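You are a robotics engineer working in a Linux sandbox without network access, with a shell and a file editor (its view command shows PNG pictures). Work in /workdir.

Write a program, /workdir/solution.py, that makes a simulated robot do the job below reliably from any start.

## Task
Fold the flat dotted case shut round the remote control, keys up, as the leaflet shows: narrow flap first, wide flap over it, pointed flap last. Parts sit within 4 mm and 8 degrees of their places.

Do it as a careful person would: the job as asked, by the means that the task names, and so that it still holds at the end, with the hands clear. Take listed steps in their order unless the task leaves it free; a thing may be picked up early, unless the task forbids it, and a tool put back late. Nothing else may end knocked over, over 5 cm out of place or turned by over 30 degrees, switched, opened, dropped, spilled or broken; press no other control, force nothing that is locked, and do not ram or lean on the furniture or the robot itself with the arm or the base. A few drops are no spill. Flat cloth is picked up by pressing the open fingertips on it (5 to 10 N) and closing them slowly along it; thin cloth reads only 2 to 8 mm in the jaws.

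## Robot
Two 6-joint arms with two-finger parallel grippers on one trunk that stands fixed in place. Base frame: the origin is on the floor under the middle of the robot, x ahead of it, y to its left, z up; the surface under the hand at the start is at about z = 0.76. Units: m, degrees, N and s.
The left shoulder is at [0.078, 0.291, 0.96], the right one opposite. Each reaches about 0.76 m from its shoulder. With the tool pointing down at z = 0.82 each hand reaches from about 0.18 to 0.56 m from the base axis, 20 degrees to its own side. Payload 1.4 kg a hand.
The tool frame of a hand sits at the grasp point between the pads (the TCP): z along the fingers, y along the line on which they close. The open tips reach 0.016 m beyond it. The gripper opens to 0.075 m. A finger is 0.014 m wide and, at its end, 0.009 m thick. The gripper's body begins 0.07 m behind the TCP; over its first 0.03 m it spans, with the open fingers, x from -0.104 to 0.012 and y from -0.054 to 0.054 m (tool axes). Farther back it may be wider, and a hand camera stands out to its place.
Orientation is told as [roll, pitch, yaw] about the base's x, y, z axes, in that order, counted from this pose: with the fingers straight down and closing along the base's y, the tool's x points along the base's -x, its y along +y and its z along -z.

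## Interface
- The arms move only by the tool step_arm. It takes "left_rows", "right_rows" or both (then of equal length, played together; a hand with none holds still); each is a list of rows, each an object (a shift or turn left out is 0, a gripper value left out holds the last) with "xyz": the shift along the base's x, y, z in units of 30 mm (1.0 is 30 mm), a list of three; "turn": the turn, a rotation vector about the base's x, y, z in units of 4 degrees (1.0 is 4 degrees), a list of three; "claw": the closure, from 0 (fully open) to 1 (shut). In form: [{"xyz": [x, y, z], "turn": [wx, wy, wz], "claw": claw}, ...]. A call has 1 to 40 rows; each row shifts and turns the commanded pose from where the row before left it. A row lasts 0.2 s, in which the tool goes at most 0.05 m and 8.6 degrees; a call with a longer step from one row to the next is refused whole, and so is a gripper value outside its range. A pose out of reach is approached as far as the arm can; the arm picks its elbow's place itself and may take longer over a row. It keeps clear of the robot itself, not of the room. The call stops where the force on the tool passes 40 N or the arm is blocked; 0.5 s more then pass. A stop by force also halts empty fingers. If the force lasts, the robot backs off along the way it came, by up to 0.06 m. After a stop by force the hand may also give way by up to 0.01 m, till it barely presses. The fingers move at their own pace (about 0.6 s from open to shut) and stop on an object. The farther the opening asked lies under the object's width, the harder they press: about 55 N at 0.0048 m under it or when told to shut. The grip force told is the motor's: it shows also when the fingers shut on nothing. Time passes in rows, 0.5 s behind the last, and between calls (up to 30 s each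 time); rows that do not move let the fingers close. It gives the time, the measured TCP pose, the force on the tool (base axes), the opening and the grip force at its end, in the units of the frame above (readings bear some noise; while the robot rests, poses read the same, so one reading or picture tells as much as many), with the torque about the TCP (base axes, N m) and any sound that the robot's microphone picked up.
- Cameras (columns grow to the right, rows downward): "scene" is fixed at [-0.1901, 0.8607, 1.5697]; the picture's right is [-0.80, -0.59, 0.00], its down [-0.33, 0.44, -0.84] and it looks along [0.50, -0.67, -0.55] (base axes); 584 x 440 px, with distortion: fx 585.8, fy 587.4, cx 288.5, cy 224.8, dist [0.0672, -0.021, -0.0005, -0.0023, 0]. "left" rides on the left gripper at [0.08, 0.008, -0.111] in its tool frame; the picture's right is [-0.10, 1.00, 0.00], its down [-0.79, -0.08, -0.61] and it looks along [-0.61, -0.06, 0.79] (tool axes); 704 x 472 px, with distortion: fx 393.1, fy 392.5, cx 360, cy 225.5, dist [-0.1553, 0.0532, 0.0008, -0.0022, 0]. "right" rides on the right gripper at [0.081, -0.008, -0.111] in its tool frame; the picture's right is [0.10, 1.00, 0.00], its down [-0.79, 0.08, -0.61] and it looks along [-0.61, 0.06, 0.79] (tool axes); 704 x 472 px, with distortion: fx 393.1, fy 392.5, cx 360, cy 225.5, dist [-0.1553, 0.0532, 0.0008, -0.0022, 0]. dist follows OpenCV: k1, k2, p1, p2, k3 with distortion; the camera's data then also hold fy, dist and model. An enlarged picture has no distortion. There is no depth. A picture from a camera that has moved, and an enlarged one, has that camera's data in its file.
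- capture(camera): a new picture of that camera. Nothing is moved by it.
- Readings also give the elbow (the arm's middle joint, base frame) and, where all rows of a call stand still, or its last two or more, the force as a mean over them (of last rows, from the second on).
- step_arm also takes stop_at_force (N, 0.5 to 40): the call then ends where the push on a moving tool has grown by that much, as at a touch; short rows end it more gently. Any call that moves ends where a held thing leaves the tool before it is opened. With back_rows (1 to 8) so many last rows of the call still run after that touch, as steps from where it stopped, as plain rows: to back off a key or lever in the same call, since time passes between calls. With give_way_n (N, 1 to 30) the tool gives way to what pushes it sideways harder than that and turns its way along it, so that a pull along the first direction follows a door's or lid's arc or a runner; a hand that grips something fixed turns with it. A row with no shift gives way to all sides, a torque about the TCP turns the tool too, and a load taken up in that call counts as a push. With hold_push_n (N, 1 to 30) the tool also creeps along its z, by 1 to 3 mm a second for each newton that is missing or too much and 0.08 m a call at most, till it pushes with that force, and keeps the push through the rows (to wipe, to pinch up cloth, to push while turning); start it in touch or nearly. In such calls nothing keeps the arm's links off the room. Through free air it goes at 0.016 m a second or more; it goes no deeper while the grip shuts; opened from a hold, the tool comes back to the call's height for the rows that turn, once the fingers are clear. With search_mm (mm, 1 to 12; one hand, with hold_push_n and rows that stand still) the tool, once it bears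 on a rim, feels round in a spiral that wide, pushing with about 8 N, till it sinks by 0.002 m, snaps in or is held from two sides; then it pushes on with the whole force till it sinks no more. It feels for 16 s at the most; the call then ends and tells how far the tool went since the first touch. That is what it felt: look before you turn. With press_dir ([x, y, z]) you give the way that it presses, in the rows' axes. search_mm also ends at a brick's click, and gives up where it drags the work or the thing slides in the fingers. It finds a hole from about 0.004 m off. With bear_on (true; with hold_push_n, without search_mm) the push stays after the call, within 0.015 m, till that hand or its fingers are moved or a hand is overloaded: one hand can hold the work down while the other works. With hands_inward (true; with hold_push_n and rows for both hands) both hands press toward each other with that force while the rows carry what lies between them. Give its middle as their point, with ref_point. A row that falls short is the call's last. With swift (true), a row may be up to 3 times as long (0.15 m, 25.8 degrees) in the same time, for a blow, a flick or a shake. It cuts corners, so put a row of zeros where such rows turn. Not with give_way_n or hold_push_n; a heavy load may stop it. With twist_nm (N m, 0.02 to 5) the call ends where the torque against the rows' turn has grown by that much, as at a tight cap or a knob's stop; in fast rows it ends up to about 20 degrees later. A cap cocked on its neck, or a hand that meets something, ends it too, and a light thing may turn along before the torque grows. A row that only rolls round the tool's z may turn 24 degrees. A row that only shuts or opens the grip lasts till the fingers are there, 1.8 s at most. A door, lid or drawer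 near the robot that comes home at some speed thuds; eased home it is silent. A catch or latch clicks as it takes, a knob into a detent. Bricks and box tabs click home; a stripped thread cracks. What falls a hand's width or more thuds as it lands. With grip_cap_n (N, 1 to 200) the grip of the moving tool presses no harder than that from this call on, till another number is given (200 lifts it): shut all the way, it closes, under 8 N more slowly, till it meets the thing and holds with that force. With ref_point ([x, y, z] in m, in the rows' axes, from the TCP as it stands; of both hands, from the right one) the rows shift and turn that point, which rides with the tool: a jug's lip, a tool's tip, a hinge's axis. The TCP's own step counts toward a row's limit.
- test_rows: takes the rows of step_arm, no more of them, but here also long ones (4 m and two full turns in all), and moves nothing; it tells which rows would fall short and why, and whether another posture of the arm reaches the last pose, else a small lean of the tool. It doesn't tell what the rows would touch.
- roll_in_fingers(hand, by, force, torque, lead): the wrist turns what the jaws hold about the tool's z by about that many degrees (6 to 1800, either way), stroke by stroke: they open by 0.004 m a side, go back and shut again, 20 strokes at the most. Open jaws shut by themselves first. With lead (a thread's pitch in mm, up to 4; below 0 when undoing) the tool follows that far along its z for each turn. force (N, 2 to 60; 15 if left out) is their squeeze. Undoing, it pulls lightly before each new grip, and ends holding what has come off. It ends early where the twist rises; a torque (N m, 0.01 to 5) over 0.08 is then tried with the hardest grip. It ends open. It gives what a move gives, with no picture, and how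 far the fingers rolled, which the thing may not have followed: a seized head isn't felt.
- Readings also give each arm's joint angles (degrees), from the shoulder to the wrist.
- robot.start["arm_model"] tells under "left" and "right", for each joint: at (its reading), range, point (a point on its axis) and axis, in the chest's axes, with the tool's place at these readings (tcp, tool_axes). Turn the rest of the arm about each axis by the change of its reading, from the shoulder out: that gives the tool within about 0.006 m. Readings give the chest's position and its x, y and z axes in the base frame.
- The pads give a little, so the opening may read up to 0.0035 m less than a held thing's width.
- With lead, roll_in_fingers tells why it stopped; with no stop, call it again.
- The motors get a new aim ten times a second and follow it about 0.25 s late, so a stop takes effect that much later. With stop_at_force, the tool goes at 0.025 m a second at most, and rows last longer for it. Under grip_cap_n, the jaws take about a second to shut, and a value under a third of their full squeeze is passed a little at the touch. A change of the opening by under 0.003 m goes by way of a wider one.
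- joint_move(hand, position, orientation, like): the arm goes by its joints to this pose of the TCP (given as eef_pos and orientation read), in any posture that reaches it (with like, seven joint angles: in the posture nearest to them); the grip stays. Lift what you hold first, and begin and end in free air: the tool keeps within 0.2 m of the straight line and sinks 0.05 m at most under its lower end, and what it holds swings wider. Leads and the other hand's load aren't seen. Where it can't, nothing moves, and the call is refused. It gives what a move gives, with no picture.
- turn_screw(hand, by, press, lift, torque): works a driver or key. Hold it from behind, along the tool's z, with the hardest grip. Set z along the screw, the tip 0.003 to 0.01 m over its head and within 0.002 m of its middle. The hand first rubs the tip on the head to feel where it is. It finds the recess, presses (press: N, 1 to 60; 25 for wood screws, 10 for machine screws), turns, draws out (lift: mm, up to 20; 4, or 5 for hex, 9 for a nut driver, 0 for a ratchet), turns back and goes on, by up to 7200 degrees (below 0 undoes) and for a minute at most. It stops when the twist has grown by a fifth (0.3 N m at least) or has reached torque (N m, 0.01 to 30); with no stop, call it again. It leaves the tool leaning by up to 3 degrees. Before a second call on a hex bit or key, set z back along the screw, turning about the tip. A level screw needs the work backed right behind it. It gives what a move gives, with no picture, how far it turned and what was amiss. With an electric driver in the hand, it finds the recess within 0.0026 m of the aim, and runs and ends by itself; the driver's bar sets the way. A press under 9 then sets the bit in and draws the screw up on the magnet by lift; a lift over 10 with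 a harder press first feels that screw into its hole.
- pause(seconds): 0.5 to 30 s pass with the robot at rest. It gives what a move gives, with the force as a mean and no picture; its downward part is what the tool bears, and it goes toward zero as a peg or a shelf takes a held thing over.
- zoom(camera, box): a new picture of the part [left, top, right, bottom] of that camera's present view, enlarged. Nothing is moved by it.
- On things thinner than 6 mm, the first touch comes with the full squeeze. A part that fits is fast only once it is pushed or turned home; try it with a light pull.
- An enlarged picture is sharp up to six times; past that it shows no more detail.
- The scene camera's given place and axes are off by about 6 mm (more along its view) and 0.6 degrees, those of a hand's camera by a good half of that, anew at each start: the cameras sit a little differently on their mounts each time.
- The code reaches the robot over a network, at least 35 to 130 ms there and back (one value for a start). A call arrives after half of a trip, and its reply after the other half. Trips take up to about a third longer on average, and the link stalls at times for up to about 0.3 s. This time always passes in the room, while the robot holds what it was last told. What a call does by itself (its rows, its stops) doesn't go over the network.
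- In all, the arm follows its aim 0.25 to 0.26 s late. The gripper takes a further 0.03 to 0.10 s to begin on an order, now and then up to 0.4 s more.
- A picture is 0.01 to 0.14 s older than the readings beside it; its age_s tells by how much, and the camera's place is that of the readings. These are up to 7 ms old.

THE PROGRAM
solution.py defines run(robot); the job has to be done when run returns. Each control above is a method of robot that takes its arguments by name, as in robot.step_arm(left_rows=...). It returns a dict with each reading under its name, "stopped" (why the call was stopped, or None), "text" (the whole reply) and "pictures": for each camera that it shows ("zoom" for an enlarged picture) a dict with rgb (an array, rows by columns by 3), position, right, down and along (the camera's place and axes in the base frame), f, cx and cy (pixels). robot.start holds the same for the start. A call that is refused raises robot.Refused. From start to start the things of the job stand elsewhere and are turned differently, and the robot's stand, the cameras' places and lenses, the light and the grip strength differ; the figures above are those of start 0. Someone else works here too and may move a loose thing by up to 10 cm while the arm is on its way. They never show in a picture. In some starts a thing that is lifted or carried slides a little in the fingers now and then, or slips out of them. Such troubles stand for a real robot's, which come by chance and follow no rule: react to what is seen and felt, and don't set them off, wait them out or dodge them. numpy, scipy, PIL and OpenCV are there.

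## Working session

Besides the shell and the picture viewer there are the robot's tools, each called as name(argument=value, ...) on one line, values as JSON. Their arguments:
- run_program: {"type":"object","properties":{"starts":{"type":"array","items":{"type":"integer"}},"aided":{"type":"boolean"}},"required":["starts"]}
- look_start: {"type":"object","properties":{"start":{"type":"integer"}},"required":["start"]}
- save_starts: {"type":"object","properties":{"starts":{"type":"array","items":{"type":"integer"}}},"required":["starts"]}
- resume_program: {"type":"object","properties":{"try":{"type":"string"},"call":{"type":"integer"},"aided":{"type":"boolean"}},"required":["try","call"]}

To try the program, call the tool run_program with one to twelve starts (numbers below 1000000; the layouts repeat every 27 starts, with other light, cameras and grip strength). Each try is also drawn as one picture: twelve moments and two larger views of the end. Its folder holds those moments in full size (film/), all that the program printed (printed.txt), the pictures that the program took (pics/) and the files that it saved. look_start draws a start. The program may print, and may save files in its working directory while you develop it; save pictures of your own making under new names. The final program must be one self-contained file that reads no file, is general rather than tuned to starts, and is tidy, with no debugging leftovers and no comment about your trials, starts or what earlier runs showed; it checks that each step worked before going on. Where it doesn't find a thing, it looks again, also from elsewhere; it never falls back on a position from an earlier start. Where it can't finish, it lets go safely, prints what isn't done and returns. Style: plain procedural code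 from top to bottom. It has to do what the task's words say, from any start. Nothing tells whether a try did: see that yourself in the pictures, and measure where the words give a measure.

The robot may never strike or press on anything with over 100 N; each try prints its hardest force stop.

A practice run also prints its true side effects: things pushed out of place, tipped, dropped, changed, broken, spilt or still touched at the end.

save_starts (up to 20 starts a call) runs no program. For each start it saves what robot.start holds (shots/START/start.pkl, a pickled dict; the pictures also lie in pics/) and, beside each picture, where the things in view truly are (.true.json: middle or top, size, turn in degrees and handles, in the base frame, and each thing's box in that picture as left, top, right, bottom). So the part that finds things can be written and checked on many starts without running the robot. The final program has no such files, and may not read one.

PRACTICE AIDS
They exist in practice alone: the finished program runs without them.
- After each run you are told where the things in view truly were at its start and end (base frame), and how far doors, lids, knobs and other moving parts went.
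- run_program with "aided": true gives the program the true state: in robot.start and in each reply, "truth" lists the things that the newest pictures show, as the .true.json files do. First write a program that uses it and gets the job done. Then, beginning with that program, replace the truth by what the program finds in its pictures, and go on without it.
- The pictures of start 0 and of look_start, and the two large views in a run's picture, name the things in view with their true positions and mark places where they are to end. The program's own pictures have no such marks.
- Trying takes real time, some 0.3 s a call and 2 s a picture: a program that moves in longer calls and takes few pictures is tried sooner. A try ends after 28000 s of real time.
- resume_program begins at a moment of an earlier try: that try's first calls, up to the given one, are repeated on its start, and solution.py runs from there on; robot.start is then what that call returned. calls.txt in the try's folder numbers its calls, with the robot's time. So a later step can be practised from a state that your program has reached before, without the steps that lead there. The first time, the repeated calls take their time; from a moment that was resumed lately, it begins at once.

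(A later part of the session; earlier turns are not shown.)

```bash
cd /workdir && cat src/p3*.py src/p4*.py
```

```text
# ---------------------------------------------------------------- moving

def start_up(robot):
    st.robot, st.reply = robot, robot.start
    st.x, st.P = np.zeros(len(STEP)), np.eye(len(STEP))
    st.present, st.remote_in, st.holding, st.glimpse, st.seen_by, st.arm = [], False, None, None, None, {}
    st.bare, st.free = np.zeros(MAP.shape[:2], bool), np.zeros(MAP.shape[:2], np.float32)
    assume(CREASES, 13.5, [4, 1.5, 4, 1.5, 1.5, 2, 1.5])
    assume(MOUNT["scene"], 0, [0.005, 0.005, 0.009, 0.5, 0.5, 0.5])
    for hand in SIDE:
        assume(MOUNT[hand], 0, [0.0022, 0.0022, 0.004, 0.25, 0.25, 0.25])
        assume(OFFSET[hand], 0, [1.8, 2.2, 2.2, 2.8, 1.8, 2.0])
        assume(SAG[hand], [0, 0.03, 0.03, 0.6, 0.4, 0], [0.01, 0.08, 0.08, 0.35, 0.6, 0.3])
        st.arm[hand] = SimpleNamespace(lead=np.array([-JOINT_PLAY, JOINT_PLAY]), way=np.zeros(6, int), finger_fits=0,
                                       command=forward(hand, read_joints(hand, st.reply)))


def joints_now(hand):
    q = read_joints(hand, st.reply)
    return q + joint_error(hand, q, st.x)


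def tool_now(hand):
    return forward(hand, joints_now(hand))


def opening_now(hand):
    return st.reply[hand + "_grip_width"]


def play_rows(hand, rows, **options):
    """Send the rows. False where the arm stopped short of their end."""
    for first in range(0, len(rows), 40):
        st.reply = st.robot.step_arm(**{hand + "_rows": rows[first:first + 40]}, **options)
        if st.reply["stopped"] or "out of reach" in st.reply["text"]:
            st.arm[hand].command = forward(hand, read_joints(hand, st.reply))
            return False
    return True


def rows_to(hand, q):
    """Rows that take the commanded pose to these joint readings."""
    arm = st.arm[hand]
    p, R = forward(hand, q)
    shift, turn = p - arm.command[0], spin_between(arm.command[1], R)
    n = int(max(norm(shift) / 0.045, norm(turn) / 8)) + 1
    arm.command = p, R
    return [{"xyz": list(shift / n / 0.03), "turn": list(turn / n / 4)} for _ in range(n)]


def reading_for(hand, q):
    return q - joint_error(hand, q - joint_error(hand, q, st.x), st.x)


def follow(hand, path, free=True, opening=None, **options):
    """Run through these true joint angles, leading each joint by its friction in the way that it turns."""
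    arm, rows, each = st.arm[hand], [], np.arange(6)
    before = start = read_joints(hand, st.reply)
    for q in path:
        q = reading_for(hand, q)
        way = np.where(abs(q - before) > 0.02, q > before, arm.way)
        if ((way != arm.way) & (abs(q - before) > 0.12)).any() and len(path) > 1:
            rows += rows_to(hand, before + arm.lead[way, each])
        rows += rows_to(hand, q + arm.lead[way, each])
        arm.way, before = way, q
    if opening is not None:
        rows[0]["claw"] = claw_for(opening)
    done = play_rows(hand, rows + [{}], **options)
    if done and free:
        miss = (read_joints(hand, st.reply) - before) * (abs(before - start) > 1)
        arm.command = forward(hand, before + arm.lead[arm.way, each] + miss * (abs(miss) > 0.9))
        arm.lead[arm.way, each] -= 0.25 * miss.clip(-0.5, 0.5)
        arm.lead = arm.lead.clip([-JOINT_PLAY - 0.7, JOINT_PLAY - 0.7], [-JOINT_PLAY + 0.7, JOINT_PLAY + 0.7])
    return done


def between(start, end, step, turn):
    vector = spin_between(start[1], end[1])
    n = int(max(norm(end[0] - start[0]) / step, norm(vector) / turn)) + 1
    return [(start[0] + (end[0] - start[0]) * k / n, spin(vector * k / n) @ start[1]) for k in range(1, n + 1)]


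def glide(hand, poses, step=0.012, turn=5, **options):
    """Move the tool through these poses on straight lines."""
    poses = [tool_now(hand)] + list(poses)
    path = [inverse(hand, *pose) for a, b in zip(poses, poses[1:]) for pose in between(a, b, step, turn)]
    if any(q is None for q in path):
        raise Trouble("a move is out of reach")
    return follow(hand, path, **options)


def settle(hand, pose, within=0.0013):
    """Nudge the joints that are off until the tool is at the pose."""
    arm, goal = st.arm[hand], reading_for(hand, inverse(hand, *pose))
    for _ in range(4):
        if norm(tool_now(hand)[0] - pose[0]) < within:
            break
        miss = goal - read_joints(hand, st.reply)
        nudge = np.sign(miss) * (abs(miss) > 0.1) * 0.7 * (arm.lead[1] - arm.lead[0]) / 2
        play_rows(hand, rows_to(hand, goal + arm.lead.mean(0) + nudge) + [{}])


def claw_for(opening):
    return float(np.clip(1 - opening / MAX_OPENING, 0, 1))


def set_jaws(hand, opening, force=200):
    play_rows(hand, [{"claw": claw_for(opening)}] * (5 if force < 200 else 2), grip_cap_n=force)


def swing(hand, q, opening=None):
    """Go to these joint angles on a straight line in joint space."""
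    start = joints_now(hand)
    n = int(max(abs(q - start).max() / 7, norm(forward(hand, q)[0] - forward(hand, start)[0]) / 0.035)) + 1
    return follow(hand, [start + (q - start) * k / n for k in range(1, n + 1)], opening=opening)


# ---------------------------------------------------------------- keeping clear

HAND_BALLS = np.array([(x, y, z, 0.004) for x, y, z in product((-0.1, -0.045, 0.008), (-0.05, 0, 0.05), (-0.074, -0.096))]
                      + [(0.088, 0, -0.121, 0.03), (0.05, 0, -0.105, 0.015), (-0.044, 0, -0.13, 0.04),
                         (-0.044, 0, -0.166, 0.045)])
FINGER_BALLS = np.array([(x, y, z, 0.001) for z, thick in zip(np.linspace(0.015, -0.057, 7), (6, 7, 8, 10, 14, 19, 24))
                         for x in np.linspace(0.005, 0.7 * z - 0.018, 3) for y in (0.001, thick / 1000)])
SHUT_FINGERS = np.vstack([FINGER_BALLS[:, :3], FINGER_BALLS[:, :3] * [1, -1, 1]])
BODY = slice(2 * len(FINGER_BALLS), None)
CHEST_X = 0.15
PARKED = {hand: inverse(hand, np.array([0.24, 0.39 * s, 1.0]), DOWNWARD) for hand, s in SIDE.items()}


def other(hand):
    return "left" if hand == "right" else "right"


def arm_balls(hand, q, opening):
    """Centres and radii of balls that cover the fingers, the hand and the forearm, in that order."""
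    p, R, joints, _ = chain(hand, q)
    fingers = FINGER_BALLS + [0, opening / 2, 0, 0]
    balls = np.vstack([fingers, fingers * [1, -1, 1, 1], HAND_BALLS])
    forearm = joints[3] + np.arange(5)[:, None] / 4 * (joints[2] - joints[3])
    return np.vstack([p + balls[:, :3] @ R.T, forearm]), np.r_[balls[:, 3], [0.045] * 5]


PARKED_BALLS = {hand: [values[BODY] for values in arm_balls(hand, PARKED[hand], MAX_OPENING)] for hand in SIDE}


def gap_to(parts, poses, centres, radii=0.0):
    gaps = [((centres - poses[part][1]) @ poses[part][0] @ SOLIDS[part].planes[:, :3].T + SOLIDS[part].planes[:, 3]).max(1)
            for part in parts]
    return (np.min(gaps, 0) - radii).min() if gaps else 1.0


def clearance(hand, centres, radii, poses):
    """The least gap to the table, the robot, the leaflet and the bounds of the work area. Fingers may meet the table."""
    x, y, z = centres.T
    idle, idle_radii = PARKED_BALLS[other(hand)]
    return min((z - radii)[BODY].min() - TABLE_Z, (x - radii)[:-5].min() - CHEST_X,
               (norm(centres[BODY, None] - idle, axis=2) - radii[BODY, None] - idle_radii).min() - 0.02,
               gap_to([LEAFLET_BODY], poses, centres, radii) - 0.005,
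               y.min() - WORK_RIGHT + 0.02, (WORK_CORNER - x + y).min() + 0.02)


def Plan(hand, poses, opening=MAX_OPENING, cost=0.0, avoid=(), **more):
    return SimpleNamespace(hand=hand, poses=poses, opening=opening, cost=cost, avoid=avoid, **more)


def ease(plan, solids, needed=0.0):
    """How comfortably the arm takes the poses of a plan: 1 is ample, under 0 is impossible."""
    least, path = 1.0, []
    for pose in plan.poses[:2] + plan.poses[:1:-1]:
        path.append(inverse(plan.hand, *pose))
        if path[-1] is None:
            return -9.0
        read = path[-1] - st.x[OFFSET[plan.hand]]
        least = min(least, (np.minimum(read - JOINT_LOW, JOINT_HIGH - read).min() - 6) / 15)
        if least < needed:
            return least
    for q in path:
        balls = arm_balls(plan.hand, q, plan.opening)
        least = min(least, clearance(plan.hand, *balls, solids) / 0.02, (gap_to(plan.avoid, solids, *balls) - 0.002) / 0.008)
        if least < needed:
            break
    return least


def best_plan(plans, cost_a_degree=0.0025):
    """The plan that is comfortable, cheap and near, or None."""
    solids, best, now = frames(st.x), None, {hand: joints_now(hand) for hand in SIDE}
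    plans = list(plans)
    for plan in plans:
        q = inverse(plan.hand, *plan.poses[0])
        plan.cost += 9 if q is None else abs(q - now[plan.hand]).max() * cost_a_degree
    for plan in sorted(plans, key=lambda plan: plan.cost):
        if best and 1 - plan.cost <= best.worth:
            break
        plan.ease = ease(plan, solids, max(0, best.worth + plan.cost) if best else 0)
        plan.worth = plan.ease - plan.cost
        if plan.ease > 0 and (not best or plan.worth > best.worth):
            best = plan
    return best


def raised(q, by):
    return np.clip(q + np.array([0, -by, 0.3 * by, 0.7 * by, 0, 0]), JOINT_LOW + 4, JOINT_HIGH - 10)


def route_to(hand, goal, opening):
    """Joint angles to pass through on the way to the goal: the directest route that keeps clear, or the clearest."""
    start, solids = joints_now(hand), frames(st.x)
    things = [part for part in st.present if part != LEAFLET_BODY]

    def gap(q):
        both = [arm_balls(hand, q, width) for width in (opening, opening_now(hand))]
        return min(min(clearance(hand, *balls, solids), gap_to(things, solids, *balls), balls[0][:, 2].min() - TABLE_Z)
                   for balls in both)

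    ends = [(gap(q) - 0.003, q) for q in (start, goal)]

    def shortfall(route):
        return max(0, *(min(0.025, *(near + abs(q - end).max() * 0.0005 for near, end in ends)) - gap(q)
                        for a, b in zip([start] + route, route) for q in np.linspace(a, b, 3 + int(abs(b - a).max() / 5))))

    routes = [[goal]] + [[raised(start, by), raised(goal, by), goal] for by in (10, 20)]
    routes += [[raised(start, 15), np.r_[q[0], PARKED[hand][1:4], q[4:]], raised(goal, 15), goal] for q in (start, goal)]
    return next((route for route in routes if shortfall(route) == 0), None) or min(routes, key=shortfall)


def go_to(hand, goal, opening):
    for q in route_to(hand, goal, opening):
        if not swing(hand, q, opening):
            raise Trouble("the %s arm was stopped on its way" % hand)


def park(hand):
    if abs(joints_now(hand) - PARKED[hand]).max() > 6:
        go_to(hand, PARKED[hand], MAX_OPENING)


def travel(hand, pose, opening):
    """Bring the hand to a pose in free air, the other hand being out of the way."""
    park(other(hand))
    go_to(hand, inverse(hand, *pose), opening)


def lifted(pose, height):
    return pose[0] + UP * height, pose[1]


def summit(x):
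    return outline_of(PANELS, x)[:, 2].max()


def above(pose, height):
    """The pose raised until the fingertips are well over that height."""
    return lifted(pose, max(0.0, height + 0.02 + TIP - pose[0][2]))


# ---------------------------------------------------------------- looking

CAMERA_AT = np.array([0.08, 0, -0.111])


def view(hands, target, distance=0.27, unlike=(), facing=0 * UP):
    """Bring the target into a hand's camera just above the fingertips: from the side that it is facing,
    and from another side than in the poses to be unlike."""
    plans, lowest = [], summit(st.x) + 0.035
    for scale, yaw, pitch, roll in product((1, 1.2), range(-180, 180, 20), (0, -20, -35), (0, -25, 25)):
        R = euler([roll, pitch, yaw]) @ DOWNWARD
        sight = R @ [-0.44, 0, 0.898]
        p = target - R @ CAMERA_AT - distance * scale * sight
        cost = 1.5 * (1 + R[2, 2]) + scale + 2 * max(0, sight @ facing) + sum(max(0, np.trace(R.T @ pose[1]) - 2) for pose in unlike)
        if p[2] > lowest:
            plans += [Plan(hand, [(p, R)], cost=cost) for hand in hands]
    plan = best_plan(plans)
    if not plan:
        raise Trouble("no hand can get a view")
    travel(plan.hand, plan.poses[0], MAX_OPENING)
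    return plan


def take_picture(name):
    data = st.robot.capture(camera=name)["pictures"][name]
    pic = picture_from(name, data, st.reply)
    if name in SIDE:
        doubt(OFFSET[name], [0.03, 0.03, 0.04, 0.08, 0.08, 0.08])
        if pic.opening > 0.07 and st.arm[name].finger_fits < 3:
            st.arm[name].finger_fits += fit_fingers(pic)
            pic = picture_from(name, data, st.reply)
    return pic


def case_middle():
    return st.x[CASE[:3]] + UP * 0.015


def remote_place():
    R, at = frames(st.x)[REMOTE_BODY]
    return np.array([at[0], at[1], heading(R[:, 0])])


def remote_shows():
    return bool(st.remote_in and elevation(NARROW_FLAP) < 140)


def match_case(pic):
    """Bring the estimate of the case up to date. True if it was seen, False if it is not there, None if out of sight."""
    parts, clues = PANELS + [REMOTE_BODY] * remote_shows(), colour_clues(pic)
    best = fit(pic, parts, st.x)
    if clues is None or best.seen.sum() < 25:
        return None
    flaws = lambda result: np.add(misfit(pic, clues, result.x), 0.3 * (1 - result.share))
    starts = [refolded(pic, clues, best.x)]
    if flaws(best)[0] > 0.12:
        yaws = st.x[CASE[5]] + np.arange(-48, 49, 4)
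        places = [changed(CASE[PLANAR], place) for place in sweep(pic, case_layers(pic), st.x[CASE], 0.14, yaws, 0.005)]
        shifted = min(places, key=lambda x: misfit(pic, clues, x)[1])
        starts += [shifted, refolded(pic, clues, shifted), refolded(pic, clues, st.x)]
    rivals = [fit(pic, parts, x) for x in starts if (abs(x - best.x) / STEP).max() > 50]
    best = min([best] + rivals, key=lambda result: flaws(result)[1] - 0.02 * (result is best))
    if best.share < 0.55 or best.share < 0.78 and flaws(best)[0] > 0.35:
        return False
    adopt(best)
    st.seen_by = pic.name
    if not st.remote_in:
        note_free_table(pic)
    return True


def key_end(pic, x):
    """1 if the remote's red key shows where it should, -1 if it shows at the other end, else 0."""
    (R, at), camera = frames(x)[REMOTE_BODY], camera_pose(pic, x)
    r, g, _ = pic.rgb.transpose(2, 0, 1)
    redness = lambda points: sample((r - g) / (r + g + 20) * pic.clear, project(pic, camera, at + points @ R.T))
    patch = np.array(list(product((-0.003, 0, 0.003), (-0.002, 0, 0.002), [0]))) + RED_KEY
    here, there = (np.sort(redness(patch * [s, s, 1]))[-3] for s in (1, -1))
    plain = np.median(redness(np.linspace(RED_KEY * [1, 0, 1], RED_KEY * [-1, 0, 1], 15)))
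    return int(np.sign(here - there)) * (max(here, there) - max(plain, min(here, there)) > 0.12)


def assume_remote_lies(place, yaw, metres, degrees):
    """The remote lies about there: flat on the table, or not so surely flat on the case."""
    assume_on_table(REMOTE, place, yaw, metres, degrees)
    if on_map(map_of(PANELS), st.x[None, REMOTE[:3]])[0]:
        assume(REMOTE[2:5], [TABLE_Z + FLOOR, 0, 0], [0.002, 3, 3])


def match_remote(pic, radius=0.16):
    """Bring the estimate of the remote up to date. True if it was seen: with its red key, or else just where it was."""
    known = st.x.copy(), st.P.copy()
    results = [fit(pic, [REMOTE_BODY], st.x)]

    def likeness(result):
        key = abs(key_end(pic, result.x))
        return (result.share > 0.6 - 0.15 * key and result.met.sum() > 16) * result.share ** 2 * result.met.sum() * (1 + key)

    if REMOTE_BODY not in st.present or not likeness(results[0]) or results[0].share < 0.8:
        for ground in (pic.light, pic.blue):
            for x, y, yaw in sweep(pic, remote_layers(ground), known[0][REMOTE], radius, np.arange(0, 180, 4), 0.005, 3):
                assume_remote_lies((x, y), yaw, 0.02, 8)
                results.append(fit(pic, [REMOTE_BODY], st.x))
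        st.x, st.P = known
    best = max(results, key=likeness)
    shift = (best.x - st.x)[REMOTE]
    stayed = REMOTE_BODY in st.present and norm(shift[:2]) < 0.012 and abs(wrap(2 * shift[5])) < 16
    st.glimpse = best.x[REMOTE[:2]] if likeness(best) else None
    end = key_end(pic, best.x) or stayed * (1 if abs(wrap(shift[5])) < 90 else -1)
    if likeness(best) and end:
        adopt(best)
        st.present = sorted({*st.present, REMOTE_BODY})
        if end < 0:
            assume(REMOTE, st.x[REMOTE] * [1, 1, 1, -1, -1, 1] + [0, 0, 0, 0, 0, 180], spread(REMOTE) * 2)
    return bool(likeness(best) and end)


def find_on_table(pic, thing, parts, layers, yaws, cell):
    """Search the whole work area of a picture for a thing."""
    results = []
    for x, y, yaw in sweep(pic, layers, (0.55, 0.05), 0.32, yaws, cell):
        assume_on_table(thing, (x, y), yaw, 0.02, 5)
        results.append(fit(pic, parts, st.x))
    adopt(results[0] if thing is LEAFLET else max(results, key=lambda result: result.share * result.met.sum()))


def look_at_case(hands, distance=0.27, unlike=(), panel=BASE):
    """Look at the case and that panel of it, from farther off and from other sides if need be.
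    Gives the pose that it was seen from."""
    tried, found = list(unlike), True
    for attempt in range(5):
        if attempt == 3:
            for hand in SIDE:
                park(hand)
            pic = take_picture("scene")
            find_on_table(pic, CASE, PANELS, case_layers(pic), np.arange(0, 360, 6), 0.007)
        facing = 0 * UP if panel == BASE else outward(panel)
        target = case_middle() + 0.06 * facing * abs(facing @ outward(HEAD_END))
        plan = view(hands if attempt < 2 else SIDE, target, distance + 0.05 * min(attempt, 2) * (not found), tried, facing)
        found = match_case(take_picture(plan.hand))
        if found and (panel == BASE or attempt > 1 or spread(crease(panel)) < 4):
            return plan.poses[0]
        tried.append(plan.poses[0])
    raise Trouble("the case is not to be seen")


def look_at_remote():
    """Look where the remote is thought to be, then over the rest of the table, following up each glimpse of it."""
    spots = [(0.55, -0.17), (0.45, -0.28), (0.62, -0.1), (0.42, -0.05), (0.45, 0.15)]
    spot, tried = st.x[REMOTE[:2]], []
    for attempt in range(10):
        plan = view(SIDE, np.r_[spot, TABLE_Z], 0.27 if REMOTE_BODY in st.present or st.glimpse is not None else 0.38, tried[-3:])
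        tried.append(plan.poses[0])
        pic = take_picture(plan.hand)
        match_case(pic)
        if match_remote(pic, 0.24):
            return True
        if st.glimpse is not None and attempt % 4 < 3:
            spot = st.glimpse
        elif attempt:
            spots = spots[1:] + spots[:1]
            spot = spots[-1]
        if attempt:
            st.present = [part for part in st.present if part != REMOTE_BODY]
        if REMOTE_BODY not in st.present:
            assume_on_table(REMOTE, spot, 0, 0.1, 90)
    return False


def find_remote():
    if not look_at_remote():
        raise Trouble("the remote is not to be seen with its keys up")


def approach(make_plans, what, for_remote=False):
    """Go to the beginning of the best plan and look again from there, until the plan still holds after the look."""
    sure = False
    for _ in range(5):
        plan = best_plan(make_plans())
        if not plan:
            raise Trouble("no hand can reach to " + what)
        p, R = tool_now(plan.hand)
        if sure and norm(p - plan.poses[0][0]) < 0.02 and norm(spin_between(R, plan.poses[0][1])) < 8:
            return plan
        travel(plan.hand, plan.poses[0], plan.opening)
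        pic = take_picture(plan.hand)
        case_lost = match_case(pic) is False or not for_remote and st.seen_by != plan.hand
        remote_lost = for_remote and not match_remote(pic)
        if case_lost:
            look_at_case([plan.hand])
        if remote_lost:
            find_remote()
        sure = not (case_lost or remote_lost)
    raise Trouble("the plan to %s keeps changing" % what)
```

```bash
cd /workdir && cat src/p5*.py
```

```text
# ---------------------------------------------------------------- folding

TIP_MIDDLE = np.array([-0.0013, 0, TIP])
TIP_CORNERS = np.array([(a, b, TIP) for a in (0.0052, -0.0075) for b in (0.0065, -0.0065)])


def tip_pose(point, across, lean, flip, pitch):
    """The fingertips at the point, closing in the upright plane of across and coming in from the elevation lean.
    Flip turns the hand half round, and pitch tilts it about the line on which the fingers close."""
    z, x = -ray_at(across, lean), flip * np.cross(UP, across)
    R = np.c_[x, np.cross(z, x), z] @ spin(Y * pitch)
    return point - R @ TIP_MIDDLE - z * 0.0062 * abs(np.sin(np.radians(pitch))), R


def grips(most=24):
    return product(SIDE, (1, -1), range(-most, most + 1, 12))


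def jostled(after, touched=(), metres=0.004, degrees=2.0):
    """The case has been worked on: expect that state, but it may have shifted and its creases may have given."""
    st.x[CASE], st.x[CREASES] = after[CASE], after[CREASES]
    doubt(CASE[PLANAR], [metres, metres, degrees])
    doubt(CREASES, [4, 2, 4, 2, 1, 2, 1])
    doubt(crease(np.array(touched, int)), 9)
    if remote_shows():
        doubt(REMOTE[PLANAR], [0.0005, 0.0005, 0.3])


def push_plans(panel, end, under, bite=0.002, last=0.0, slide=0.0, leans=(10, 0, 20, -10, 30), avoid=()):
    """Ways of turning a panel to the elevation end with the shut fingers, their tips staying under its rim by so much.
    They go bite deeper than a touch on the way and last deeper at the end, and slide toward the crease meanwhile.
    They lean outward by one of these angles, the first being the best."""
    solids, out, start = frames(st.x), outward(panel), elevation(panel)
    along, after = np.cross(UP, out), changed(crease(panel), angle(panel) + end - start)
    top = max(summit(st.x), summit(after))
    stages = np.linspace(start, end, int(abs(end - start) / 10) + 3)
    depths = np.interp(stages, (start, min(start + 15, stages[1]), end), (bite * 0.7 * (start < 20), bite, last))
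    flaps = [child for child in HINGE if HINGE[child][0] == panel]
    for turn, lean, pitch in product((1, -1) if panel == POINTED_FLAP else (0, 1, -1), leans, (0, -15, 15, -30, 30)):
        R = spin(along * lean) @ spin(out * pitch) @ spin(UP * (heading(out) + 90 * turn)) @ DOWNWARD
        tips = TIP_CORNERS @ R.T
        front = tips[(tips @ out).argmin()]

        def touch(stage, gap, back=0.0):
            normal = ray_at(out, max(stage, 90 - lean) - 90)
            rim = solids[panel][1] + ray_at(out, stage) * LENGTH[panel] + ray_at(out, stage - 90) * SKIN
            p = rim - ray_at(out, max(stage, 90 - lean)) * (under + back) - front + along * ((front - tips.mean(0)) @ along)
            p += normal * (gap - ((tips - front) @ normal).min())
            return p + UP * max(0, TABLE_Z + 0.0003 - p[2] - tips[:, 2].min()), R

        def drawn_back(pose):
            p = above(pose, top)[0]
            return p + out * (p[2] - pose[0][2]) * np.tan(np.radians(max(lean, 0))), R

        p = touch(start, 0.004)[0]
        brushes = gap_to(flaps, solids, p + SHUT_FINGERS @ R.T) < 0
        poses = [drawn_back(touch(start, 0.012)), touch(start, 0.012), touch(start, 0.006)]
        poses += map(touch, stages, -depths, np.linspace(0, slide, len(stages)))
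        poses += [touch(end, 0.008, slide), drawn_back(touch(end, 0.012, slide))]
        for hand in SIDE:
            yield Plan(hand, poses, 0.0, (abs(pitch) + abs(lean - leans[0])) / 60 + 0.6 * brushes, avoid, after=after)


def push(panel, *where, **how):
    plan = approach(lambda: push_plans(panel, *where, **how), "fold the " + NAME[panel])
    hand = plan.hand
    glide(hand, plan.poses[:3], step=0.008)
    settle(hand, plan.poses[2])
    glide(hand, plan.poses[3:-2], step=0.004, free=False)
    glide(hand, plan.poses[-2:], step=0.008)
    jostled(plan.after, [panel])
    look_at_case([hand], panel=panel)


def strokes(side, lean, side_to, lean_to, low=68, high=110):
    """Corners of a path of side angle and flap elevation on which only one of the two creases turns at a time."""
    corners = [(side, lean)]
    while abs(side_to - side) > 2 and len(corners) < 7:
        turn = np.clip(side_to - side, min(low - lean, 0), max(high - lean, 0))
        side, lean = side + turn, lean + turn
        corners.append((side, lean))
        lean = max(low, lean_to - side_to + side)
        corners.append((side, lean))
    return np.array(corners + [(side, lean_to)])


def carry_plans(flap, side_to, leans):
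    """Ways of leading a pinched flap so that its side comes to that angle and the flap to one of these elevations."""
    side = HINGE[flap][0]
    out, hinge = outward(flap), frames(st.x)[side][1]
    held = lambda a, lean, back=0.0: hinge + ray_at(out, a) * LENGTH[side] + ray_at(out, lean) * (LENGTH[flap] - 0.018 + back)
    for rank, lean_to in enumerate(leans):
        corners = strokes(angle(side), elevation(flap), side_to, lean_to)
        after = changed([crease(side), crease(flap)], [corners[-1, 0], lean_to - corners[-1, 0]])
        top = max(summit(st.x), summit(after))
        stages = [(held(*corners[0], 0.035), corners[0, 1]), (held(*corners[0]), corners[0, 1])]
        stages += [(held(a, lean) + UP * np.interp(a, (40, 70), (0.002, 0)), lean) for start, end in zip(corners, corners[1:])
                   for a, lean in np.linspace(start, end, int(abs(end - start).max() / 10 + 1.9))[1:]]
        stages.append((held(*corners[-1], 0.035), lean_to))
        for hand, flip, pitch in grips():
            poses = [tip_pose(point, out, lean, flip, pitch) for point, lean in stages]
            yield Plan(hand, [above(poses[0], top), *poses, above(poses[-1], top)], 0.018, abs(pitch) / 60 + rank / 4, after=after)


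def carry(flap, side_to, leans):
    plan = approach(lambda: carry_plans(flap, side_to, leans), "lead the " + NAME[flap])
    hand = plan.hand
    glide(hand, plan.poses[:3], step=0.008)
    settle(hand, plan.poses[2])
    set_jaws(hand, 0, 10)
    glide(hand, plan.poses[3:-2], step=0.004, turn=3, free=False)
    set_jaws(hand, 0.014)
    glide(hand, plan.poses[-2:], step=0.008)
    jostled(plan.after, [HINGE[flap][0], flap])
    look_at_case([hand], panel=HINGE[flap][0])


def squeeze_plans():
    across = outward(WIDE_SIDE)
    tops = outline_of([BASE, NARROW_SIDE, WIDE_SIDE, WIDE_FLAP], st.x) @ across
    middle = st.x[CASE[:3]] + across * ((tops.min() + tops.max()) / 2 - st.x[CASE[:3]] @ across)
    for hand, flip, pitch in grips():
        pose = tip_pose(middle + UP * 0.0025, across, 90, flip, pitch)
        yield Plan(hand, [above(pose, summit(st.x) + 0.01), lifted(pose, 0.035), pose], MAX_OPENING, abs(pitch) / 60)


def squeeze():
    """Close the jaws round the case, which sets both long sides upright."""
    plan = approach(squeeze_plans, "squeeze the sides")
    hand = plan.hand
    glide(hand, plan.poses[:2], step=0.008)
    settle(hand, plan.poses[1])
    glide(hand, plan.poses[2:], step=0.005, free=False)
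    for opening in (0.066, 0.0615, 0.0578, MAX_OPENING):
        set_jaws(hand, opening)
    glide(hand, plan.poses[:1])
    jostled(changed([crease(NARROW_SIDE), crease(WIDE_SIDE)], 90), [WIDE_FLAP])
    look_at_case([hand])


# ---------------------------------------------------------------- moving the case and the remote

def moved(pose, start, end):
    """The pose carried along with a thing that goes from one place (x, y, yaw) to another."""
    R = spin(UP * (end[2] - start[2]))
    return np.r_[end[:2], 0] + R @ (pose[0] - np.r_[start[:2], 0]), R @ pose[1]


def ways_between(start, end, stops=()):
    """Paths of places (x, y, yaw) that turn either way round, all along or at one spot."""
    least = wrap(end[2] - start[2])
    for turn in [least] + [least - np.sign(least) * 360] * int(abs(least) > 90):
        last = [end[0], end[1], start[2] + turn]
        for corners in [[start, last]] + [[start, [x, y, start[2]], [x, y, last[2]], last] for x, y, *_ in (start, end, *stops)]:
            steps = [np.linspace(a, b, int(norm(np.subtract(b, a) / [0.03, 0.03, 15]) + 1.9))[1:] for a, b in zip(corners, corners[1:])]
            yield np.vstack([start, *steps])


def length_of(way):
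    return norm(np.diff(way, axis=0) / [1, 1, 400], axis=1).sum()


def room_gauge():
    """A function that tells how much room the case has at some places: to other things and the table's edge, and to the remote."""
    local = outline_of(PANELS, changed(CASE, 0))[::3]
    base = SOLIDS[BASE].points[::6]
    table = table_top()
    R, foot = frames(st.x)[LEAFLET_BODY]
    behind, aside, _ = ((MAP - foot) @ R).transpose(2, 0, 1)
    remote = map_of([REMOTE_BODY]) * (REMOTE_BODY in st.present)
    things = depth_in(((cv2.morphologyEx(st.free, cv2.MORPH_CLOSE, np.ones((5, 5))) > 0) | (table == 0))
                      & ((behind > 0) | (abs(aside) > 0.21)))
    edge, beside = depth_in(table), depth_in(remote == 0)

    def room(places):
        def least(image, points):
            turn = np.radians(places[:, 2:])
            x = places[:, :1] + np.cos(turn) * points[:, 0] - np.sin(turn) * points[:, 1]
            y = places[:, 1:2] + np.sin(turn) * points[:, 0] + np.cos(turn) * points[:, 1]
            return sample(image, np.dstack([y - MAP[0, 0, 1], x - MAP[0, 0, 0]]) / CELL).min(1)
        return np.minimum(least(things, local), least(edge, base)), least(beside, local)

    return room


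def drag_plans(way):
    """Ways of pulling the case along that path, or its beginning, by the edges of one of its ends."""
    solids, along = frames(st.x), outward(HEAD_END)
    for end, (hand, flip, pitch) in product((SHORT_END, HEAD_END), grips(36)):
        point = solids[end][1] + ray_at(outward(end), min(angle(end), 60)) * 0.018
        grip = tip_pose(np.r_[point[:2], TABLE_Z], np.cross(UP, along), 90, flip, pitch)
        poses = [above(grip, summit(st.x)), grip]
        for place in way:
            pose = lifted(moved(grip, way[0], place), 0.001)
            if ease(Plan(hand, [pose, above(pose, summit(st.x))]), solids) < 0.15:
                break
            poses.append(pose)
        done = len(poses) - 2
        if done > 1:
            yield Plan(hand, poses + [above(poses[-1], summit(st.x))], cost=abs(pitch) / 90 + (end == HEAD_END) / 10
                       + (done < len(way)) * (0.5 + 3 * length_of(way[done - 1:])), after=changed(CASE[PLANAR], way[done - 1]))


def best_way(goal, room):
    """The path for the case to that place and what it costs."""
    def cost(way):
        things, remote = room(way)
        return (length_of(way) + 40 * max(0, min(things[0], 0.015) - things.min()) + 10 * max(0, min(remote[0], 0.01) - remote.min()))

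    stops = goal[:2] + np.array(list(product((-0.05, 0, 0.05), (-0.1, -0.05, 0, 0.05))))
    return min(((cost(way), way) for way in ways_between(st.x[CASE[PLANAR]], goal, stops)), key=lambda pair: pair[0])


def drag(goal):
    plan = approach(lambda: drag_plans(best_way(goal, room_gauge())[1]), "pull the case")
    hand = plan.hand
    glide(hand, plan.poses[:1] + [lifted(plan.poses[1], 0.004)], step=0.008)
    settle(hand, lifted(plan.poses[1], 0.004))
    glide(hand, plan.poses[1:2], step=0.003, free=False)
    set_jaws(hand, 0, 20)
    if opening_now(hand) > 0.045:
        glide(hand, plan.poses[2:-1], step=0.008, turn=3, free=False)
        jostled(plan.after, metres=0.008, degrees=3)
    set_jaws(hand, MAX_OPENING)
    glide(hand, [above(tool_now(hand), summit(st.x))])
    look_at_case([hand])


REMOTE_JAWS = 0.066
REMOTE_STOPS = list(product((0.34, 0.42), (-0.22, -0.1, 0.05)))
REMOTE_RIM = SOLIDS[REMOTE_BODY].points[::5]


def remote_grips():
    solids = frames(st.x)
    for hand, flip, pitch in grips(48):
        grip = tip_pose(solids[REMOTE_BODY][1] + UP * 0.003, spin(UP * remote_place()[2])[:, 1], 90, flip, pitch)
        plan = Plan(hand, [lifted(grip, 0.06), grip], REMOTE_JAWS, abs(pitch) / 90)
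        if ease(plan, solids) > 0.2:
            yield plan


def remote_plans():
    """Ways of carrying the remote into the case; the wrong way round only where the wrist can't do better."""
    solids, start = frames(st.x), remote_place()
    rise = TABLE_Z + FLOOR + 0.045 - solids[REMOTE_BODY][1][2]
    at_hand = list(remote_grips())
    for turned in (0, 180):
        for way in ways_between(start, st.x[CASE[PLANAR]] + [0, 0, turned], REMOTE_STOPS):
            rims = np.vstack([np.r_[x, y, TABLE_Z + 0.05] + REMOTE_RIM @ spin(UP * yaw).T for x, y, yaw in way])
            for grip in at_hand if gap_to([LEAFLET_BODY], solids, rims) > 0.01 else []:
                last = moved(grip.poses[1], start, way[-1])
                if ease(Plan(grip.hand, [lifted(last, rise)]), solids) > 0:
                    poses = [lifted(moved(grip.poses[1], start, place), rise) for place in way] + [lifted(last, rise - 0.045)]
                    yield Plan(grip.hand, grip.poses + poses, REMOTE_JAWS, grip.cost + turned / 120 + length_of(way) / 2,
                               turned=turned, after=way[-1, 2])


def handy_spot():
    """A free spot near the remote that lies well within an arm's reach."""
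    solids, spots = frames(st.x), MAP[20:50:2, 25:95:2].reshape(-1, 3)
    free = on_map(depth_in(cv2.morphologyEx(st.free, cv2.MORPH_CLOSE, np.ones((5, 5)))), spots)
    reach = np.min([norm((spots - JOINT_AT[0] - Y * 0.3 * s)[:, :2], axis=1) for s in SIDE.values()], axis=0)
    gaps = np.array([[gap_to(parts, solids, spot[None]) for parts in (PANELS, [LEAFLET_BODY])] for spot in spots])
    crowding = np.maximum(0, [0.06, 0.12, 0.06] - np.c_[gaps, free]).sum(1)
    return spots[(abs(reach - 0.38) + 2 * crowding + 0.4 * norm(spots - solids[REMOTE_BODY][1], axis=1)).argmin()]


def rake_plans(goal):
    """Ways of drawing the remote toward a spot with the shut fingertips on a part of its top that has no keys."""
    axes, middle = frames(st.x)[REMOTE_BODY]
    for hand, u, aside, lean, turn in product(SIDE, (0.058, -0.074), (0, 30, -30), (0, 15, 30, 40, 50), (0, 45, -45, 90, -90)):
        spot = middle + axes @ [u, 0, REMOTE_TOP]
        pull = spin(UP * (heading(goal - middle) + aside))[:, 0] * np.clip(norm(goal - middle), 0.04, 0.1)
        R = euler([0, -lean, heading(spot - JOINT_AT[0] - Y * 0.3 * SIDE[hand])]) @ spin(UP * turn) @ DOWNWARD
        tips = TIP_CORNERS @ R.T
        start = spot - np.r_[tips.mean(0)[:2], tips[:, 2].min()]
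        steps = [UP * 0.035, UP * 0.006, -UP * 0.006, pull - UP * 0.006, pull + UP * 0.04]
        yield Plan(hand, [(start + step, R) for step in steps], 0.0, lean / 150 + abs(aside) / 100 + 3 * norm(spot - goal),
                   PANELS, after=remote_place() + pull * 0.7)


def rake():
    plan = approach(lambda: rake_plans(handy_spot()), "draw the remote nearer", for_remote=True)
    glide(plan.hand, plan.poses[:2], step=0.008)
    settle(plan.hand, plan.poses[1])
    glide(plan.hand, plan.poses[2:4], step=0.005, free=False)
    glide(plan.hand, plan.poses[4:])
    assume_on_table(REMOTE, plan.after, plan.after[2], 0.03, 30)


def holds_remote(hand):
    return 0.04 < opening_now(hand) < 0.05


def carry_remote():
    plan = approach(remote_plans, "pick up the remote", for_remote=True)
    hand = plan.hand
    glide(hand, plan.poses[:2], step=0.008)
    settle(hand, plan.poses[1])
    set_jaws(hand, 0, 25)
    st.holding = hand
    p, R = tool_now(hand)
    seat = (st.x[REMOTE[:3]] - p) @ R * [1, 0, 1]
    if holds_remote(hand) and glide(hand, plan.poses[2:-1], free=False) and holds_remote(hand):
        set_remote_down(plan, seat)
    else:
        assume_remote_lies(tool_now(hand)[0], heading(tool_now(hand)[1][:, 0]), 0.03, 20)
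    set_jaws(hand, 0.058)
    st.holding = None
    glide(hand, [above(tool_now(hand), summit(st.x))])
    jostled(st.x, metres=0.002, degrees=1)


def set_remote_down(plan, seat):
    """Hold the remote just over the base, see if it still has that seat in the fingers, and lower it onto its place."""
    hand = plan.hand
    glide(hand, [lifted(plan.poses[-1], 0.016)], step=0.008)
    p, R = tool_now(hand)
    assume(REMOTE, np.r_[p + R @ seat, 0, 0, plan.after], [0.0012, 0.0012, 0.001, 1, 1, 1.5])
    pic = take_picture(hand)
    starts = [changed(REMOTE[:3], st.x[REMOTE[:3]] + outward(HEAD_END) * slip) for slip in (0, -0.01, 0.01, -0.02, 0.02)]
    results = [fit(pic, PANELS + [REMOTE_BODY], x) for x in starts]
    result = max(results, key=lambda result: result.met[REMOTE_BODY] * result.share + 3 * (result is results[0]))
    if result.share > 0.6:
        adopt(result)
    place = st.x[CASE[PLANAR]] + [0, 0, 180 * round((remote_place()[2] - st.x[CASE[5]]) / 180)]
    pose = lifted(moved(tool_now(hand), remote_place(), place), TABLE_Z + FLOOR - st.x[REMOTE[2]])
    glide(hand, [lifted(pose, 0.003)], step=0.003)
    settle(hand, lifted(pose, 0.0025), 0.001)
    assume(REMOTE, [place[0], place[1], TABLE_Z + FLOOR, 0, 0, place[2]], [0.003, 0.003, 0.0005, 0.3, 0.3, 2])


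# ---------------------------------------------------------------- choosing where to work

FLAT, BENT = [8, 14, 8, 14, 14, 10, 14], [10, 62, 10, 62, 14, 10, 62]
TRIALS = [(BENT, lambda: carry_plans(POINTED_FLAP, 55, [110, 100])),
          (FLAT, lambda: push_plans(WIDE_FLAP, 72, 0.012)),
          (FLAT, lambda: push_plans(NARROW_FLAP, 74, 0.012)),
          (FLAT, lambda: push_plans(POINTED_FLAP, 74, 0.012)),
          (FLAT, lambda: push_plans(SHORT_END, 94, 0.005)),
          (BENT, lambda: carry_plans(WIDE_FLAP, 62, [72, 82])),
          (BENT, lambda: carry_plans(NARROW_FLAP, 55, [110, 100]))]


def plan_in(state, make_plans):
    known, st.x = st.x, state
    plan = best_plan(make_plans(), cost_a_degree=0)
    st.x = known
    return plan


def awkwardness(place, limit=9):
    """How hard the most demanding moves would be with the case at this place."""
    state, worst = changed(CASE[PLANAR], place), 0
    for creases, make_plans in TRIALS:
        plan = plan_in(changed(CREASES, creases, state), make_plans)
        if not plan or 1 - plan.worth > limit:
            return 99
        worst = max(worst, 1 - plan.worth)
    plan = None if st.remote_in else plan_in(state, remote_plans)
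    if st.remote_in or plan and not plan.turned:
        return worst
    again = plan_in(changed(REMOTE, np.r_[place[:2], TABLE_Z + FLOOR, 0, 0, place[2] + 180], state), remote_plans)
    return worst + (0.3 if again and not again.turned else 3) + 0.3 * (not plan)


def choose_place():
    """A free place where the case lies lengthwise for one arm and crosswise for the other, and that it can be pulled to."""
    room, places = room_gauge(), []
    for x, y, hand, turn in product((0.37, 0.395, 0.42), np.arange(-0.18, 0.19, 0.02), SIDE, (-12, 0, 12, 168, 180, 192)):
        yaw = heading([x - 0.06, y - 0.3 * SIDE[hand]]) + turn
        places.append([x, y, yaw] - spin(UP * yaw)[:, 0] * 0.05)
    things, remote = room(np.array(places))
    crowding = 30 * np.maximum(0, 0.015 - things) + 20 * np.maximum(0, 0.03 - remote)
    costs = [(crowding[k] + best_way(places[k], room)[0] / 2, k) for k in np.argsort(crowding, kind="stable")
             if crowding[k] < max(np.sort(crowding)[60], 0.05)]
    best = (9, None)
    for cost, k in sorted(costs):
        if cost + 0.65 < best[0]:
            best = min(best, (cost + awkwardness(places[k], best[0] - cost), k), key=lambda pair: pair[0])
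    if best[1] is None:
        raise Trouble("there is no free place to work at")
    return places[best[1]]
```

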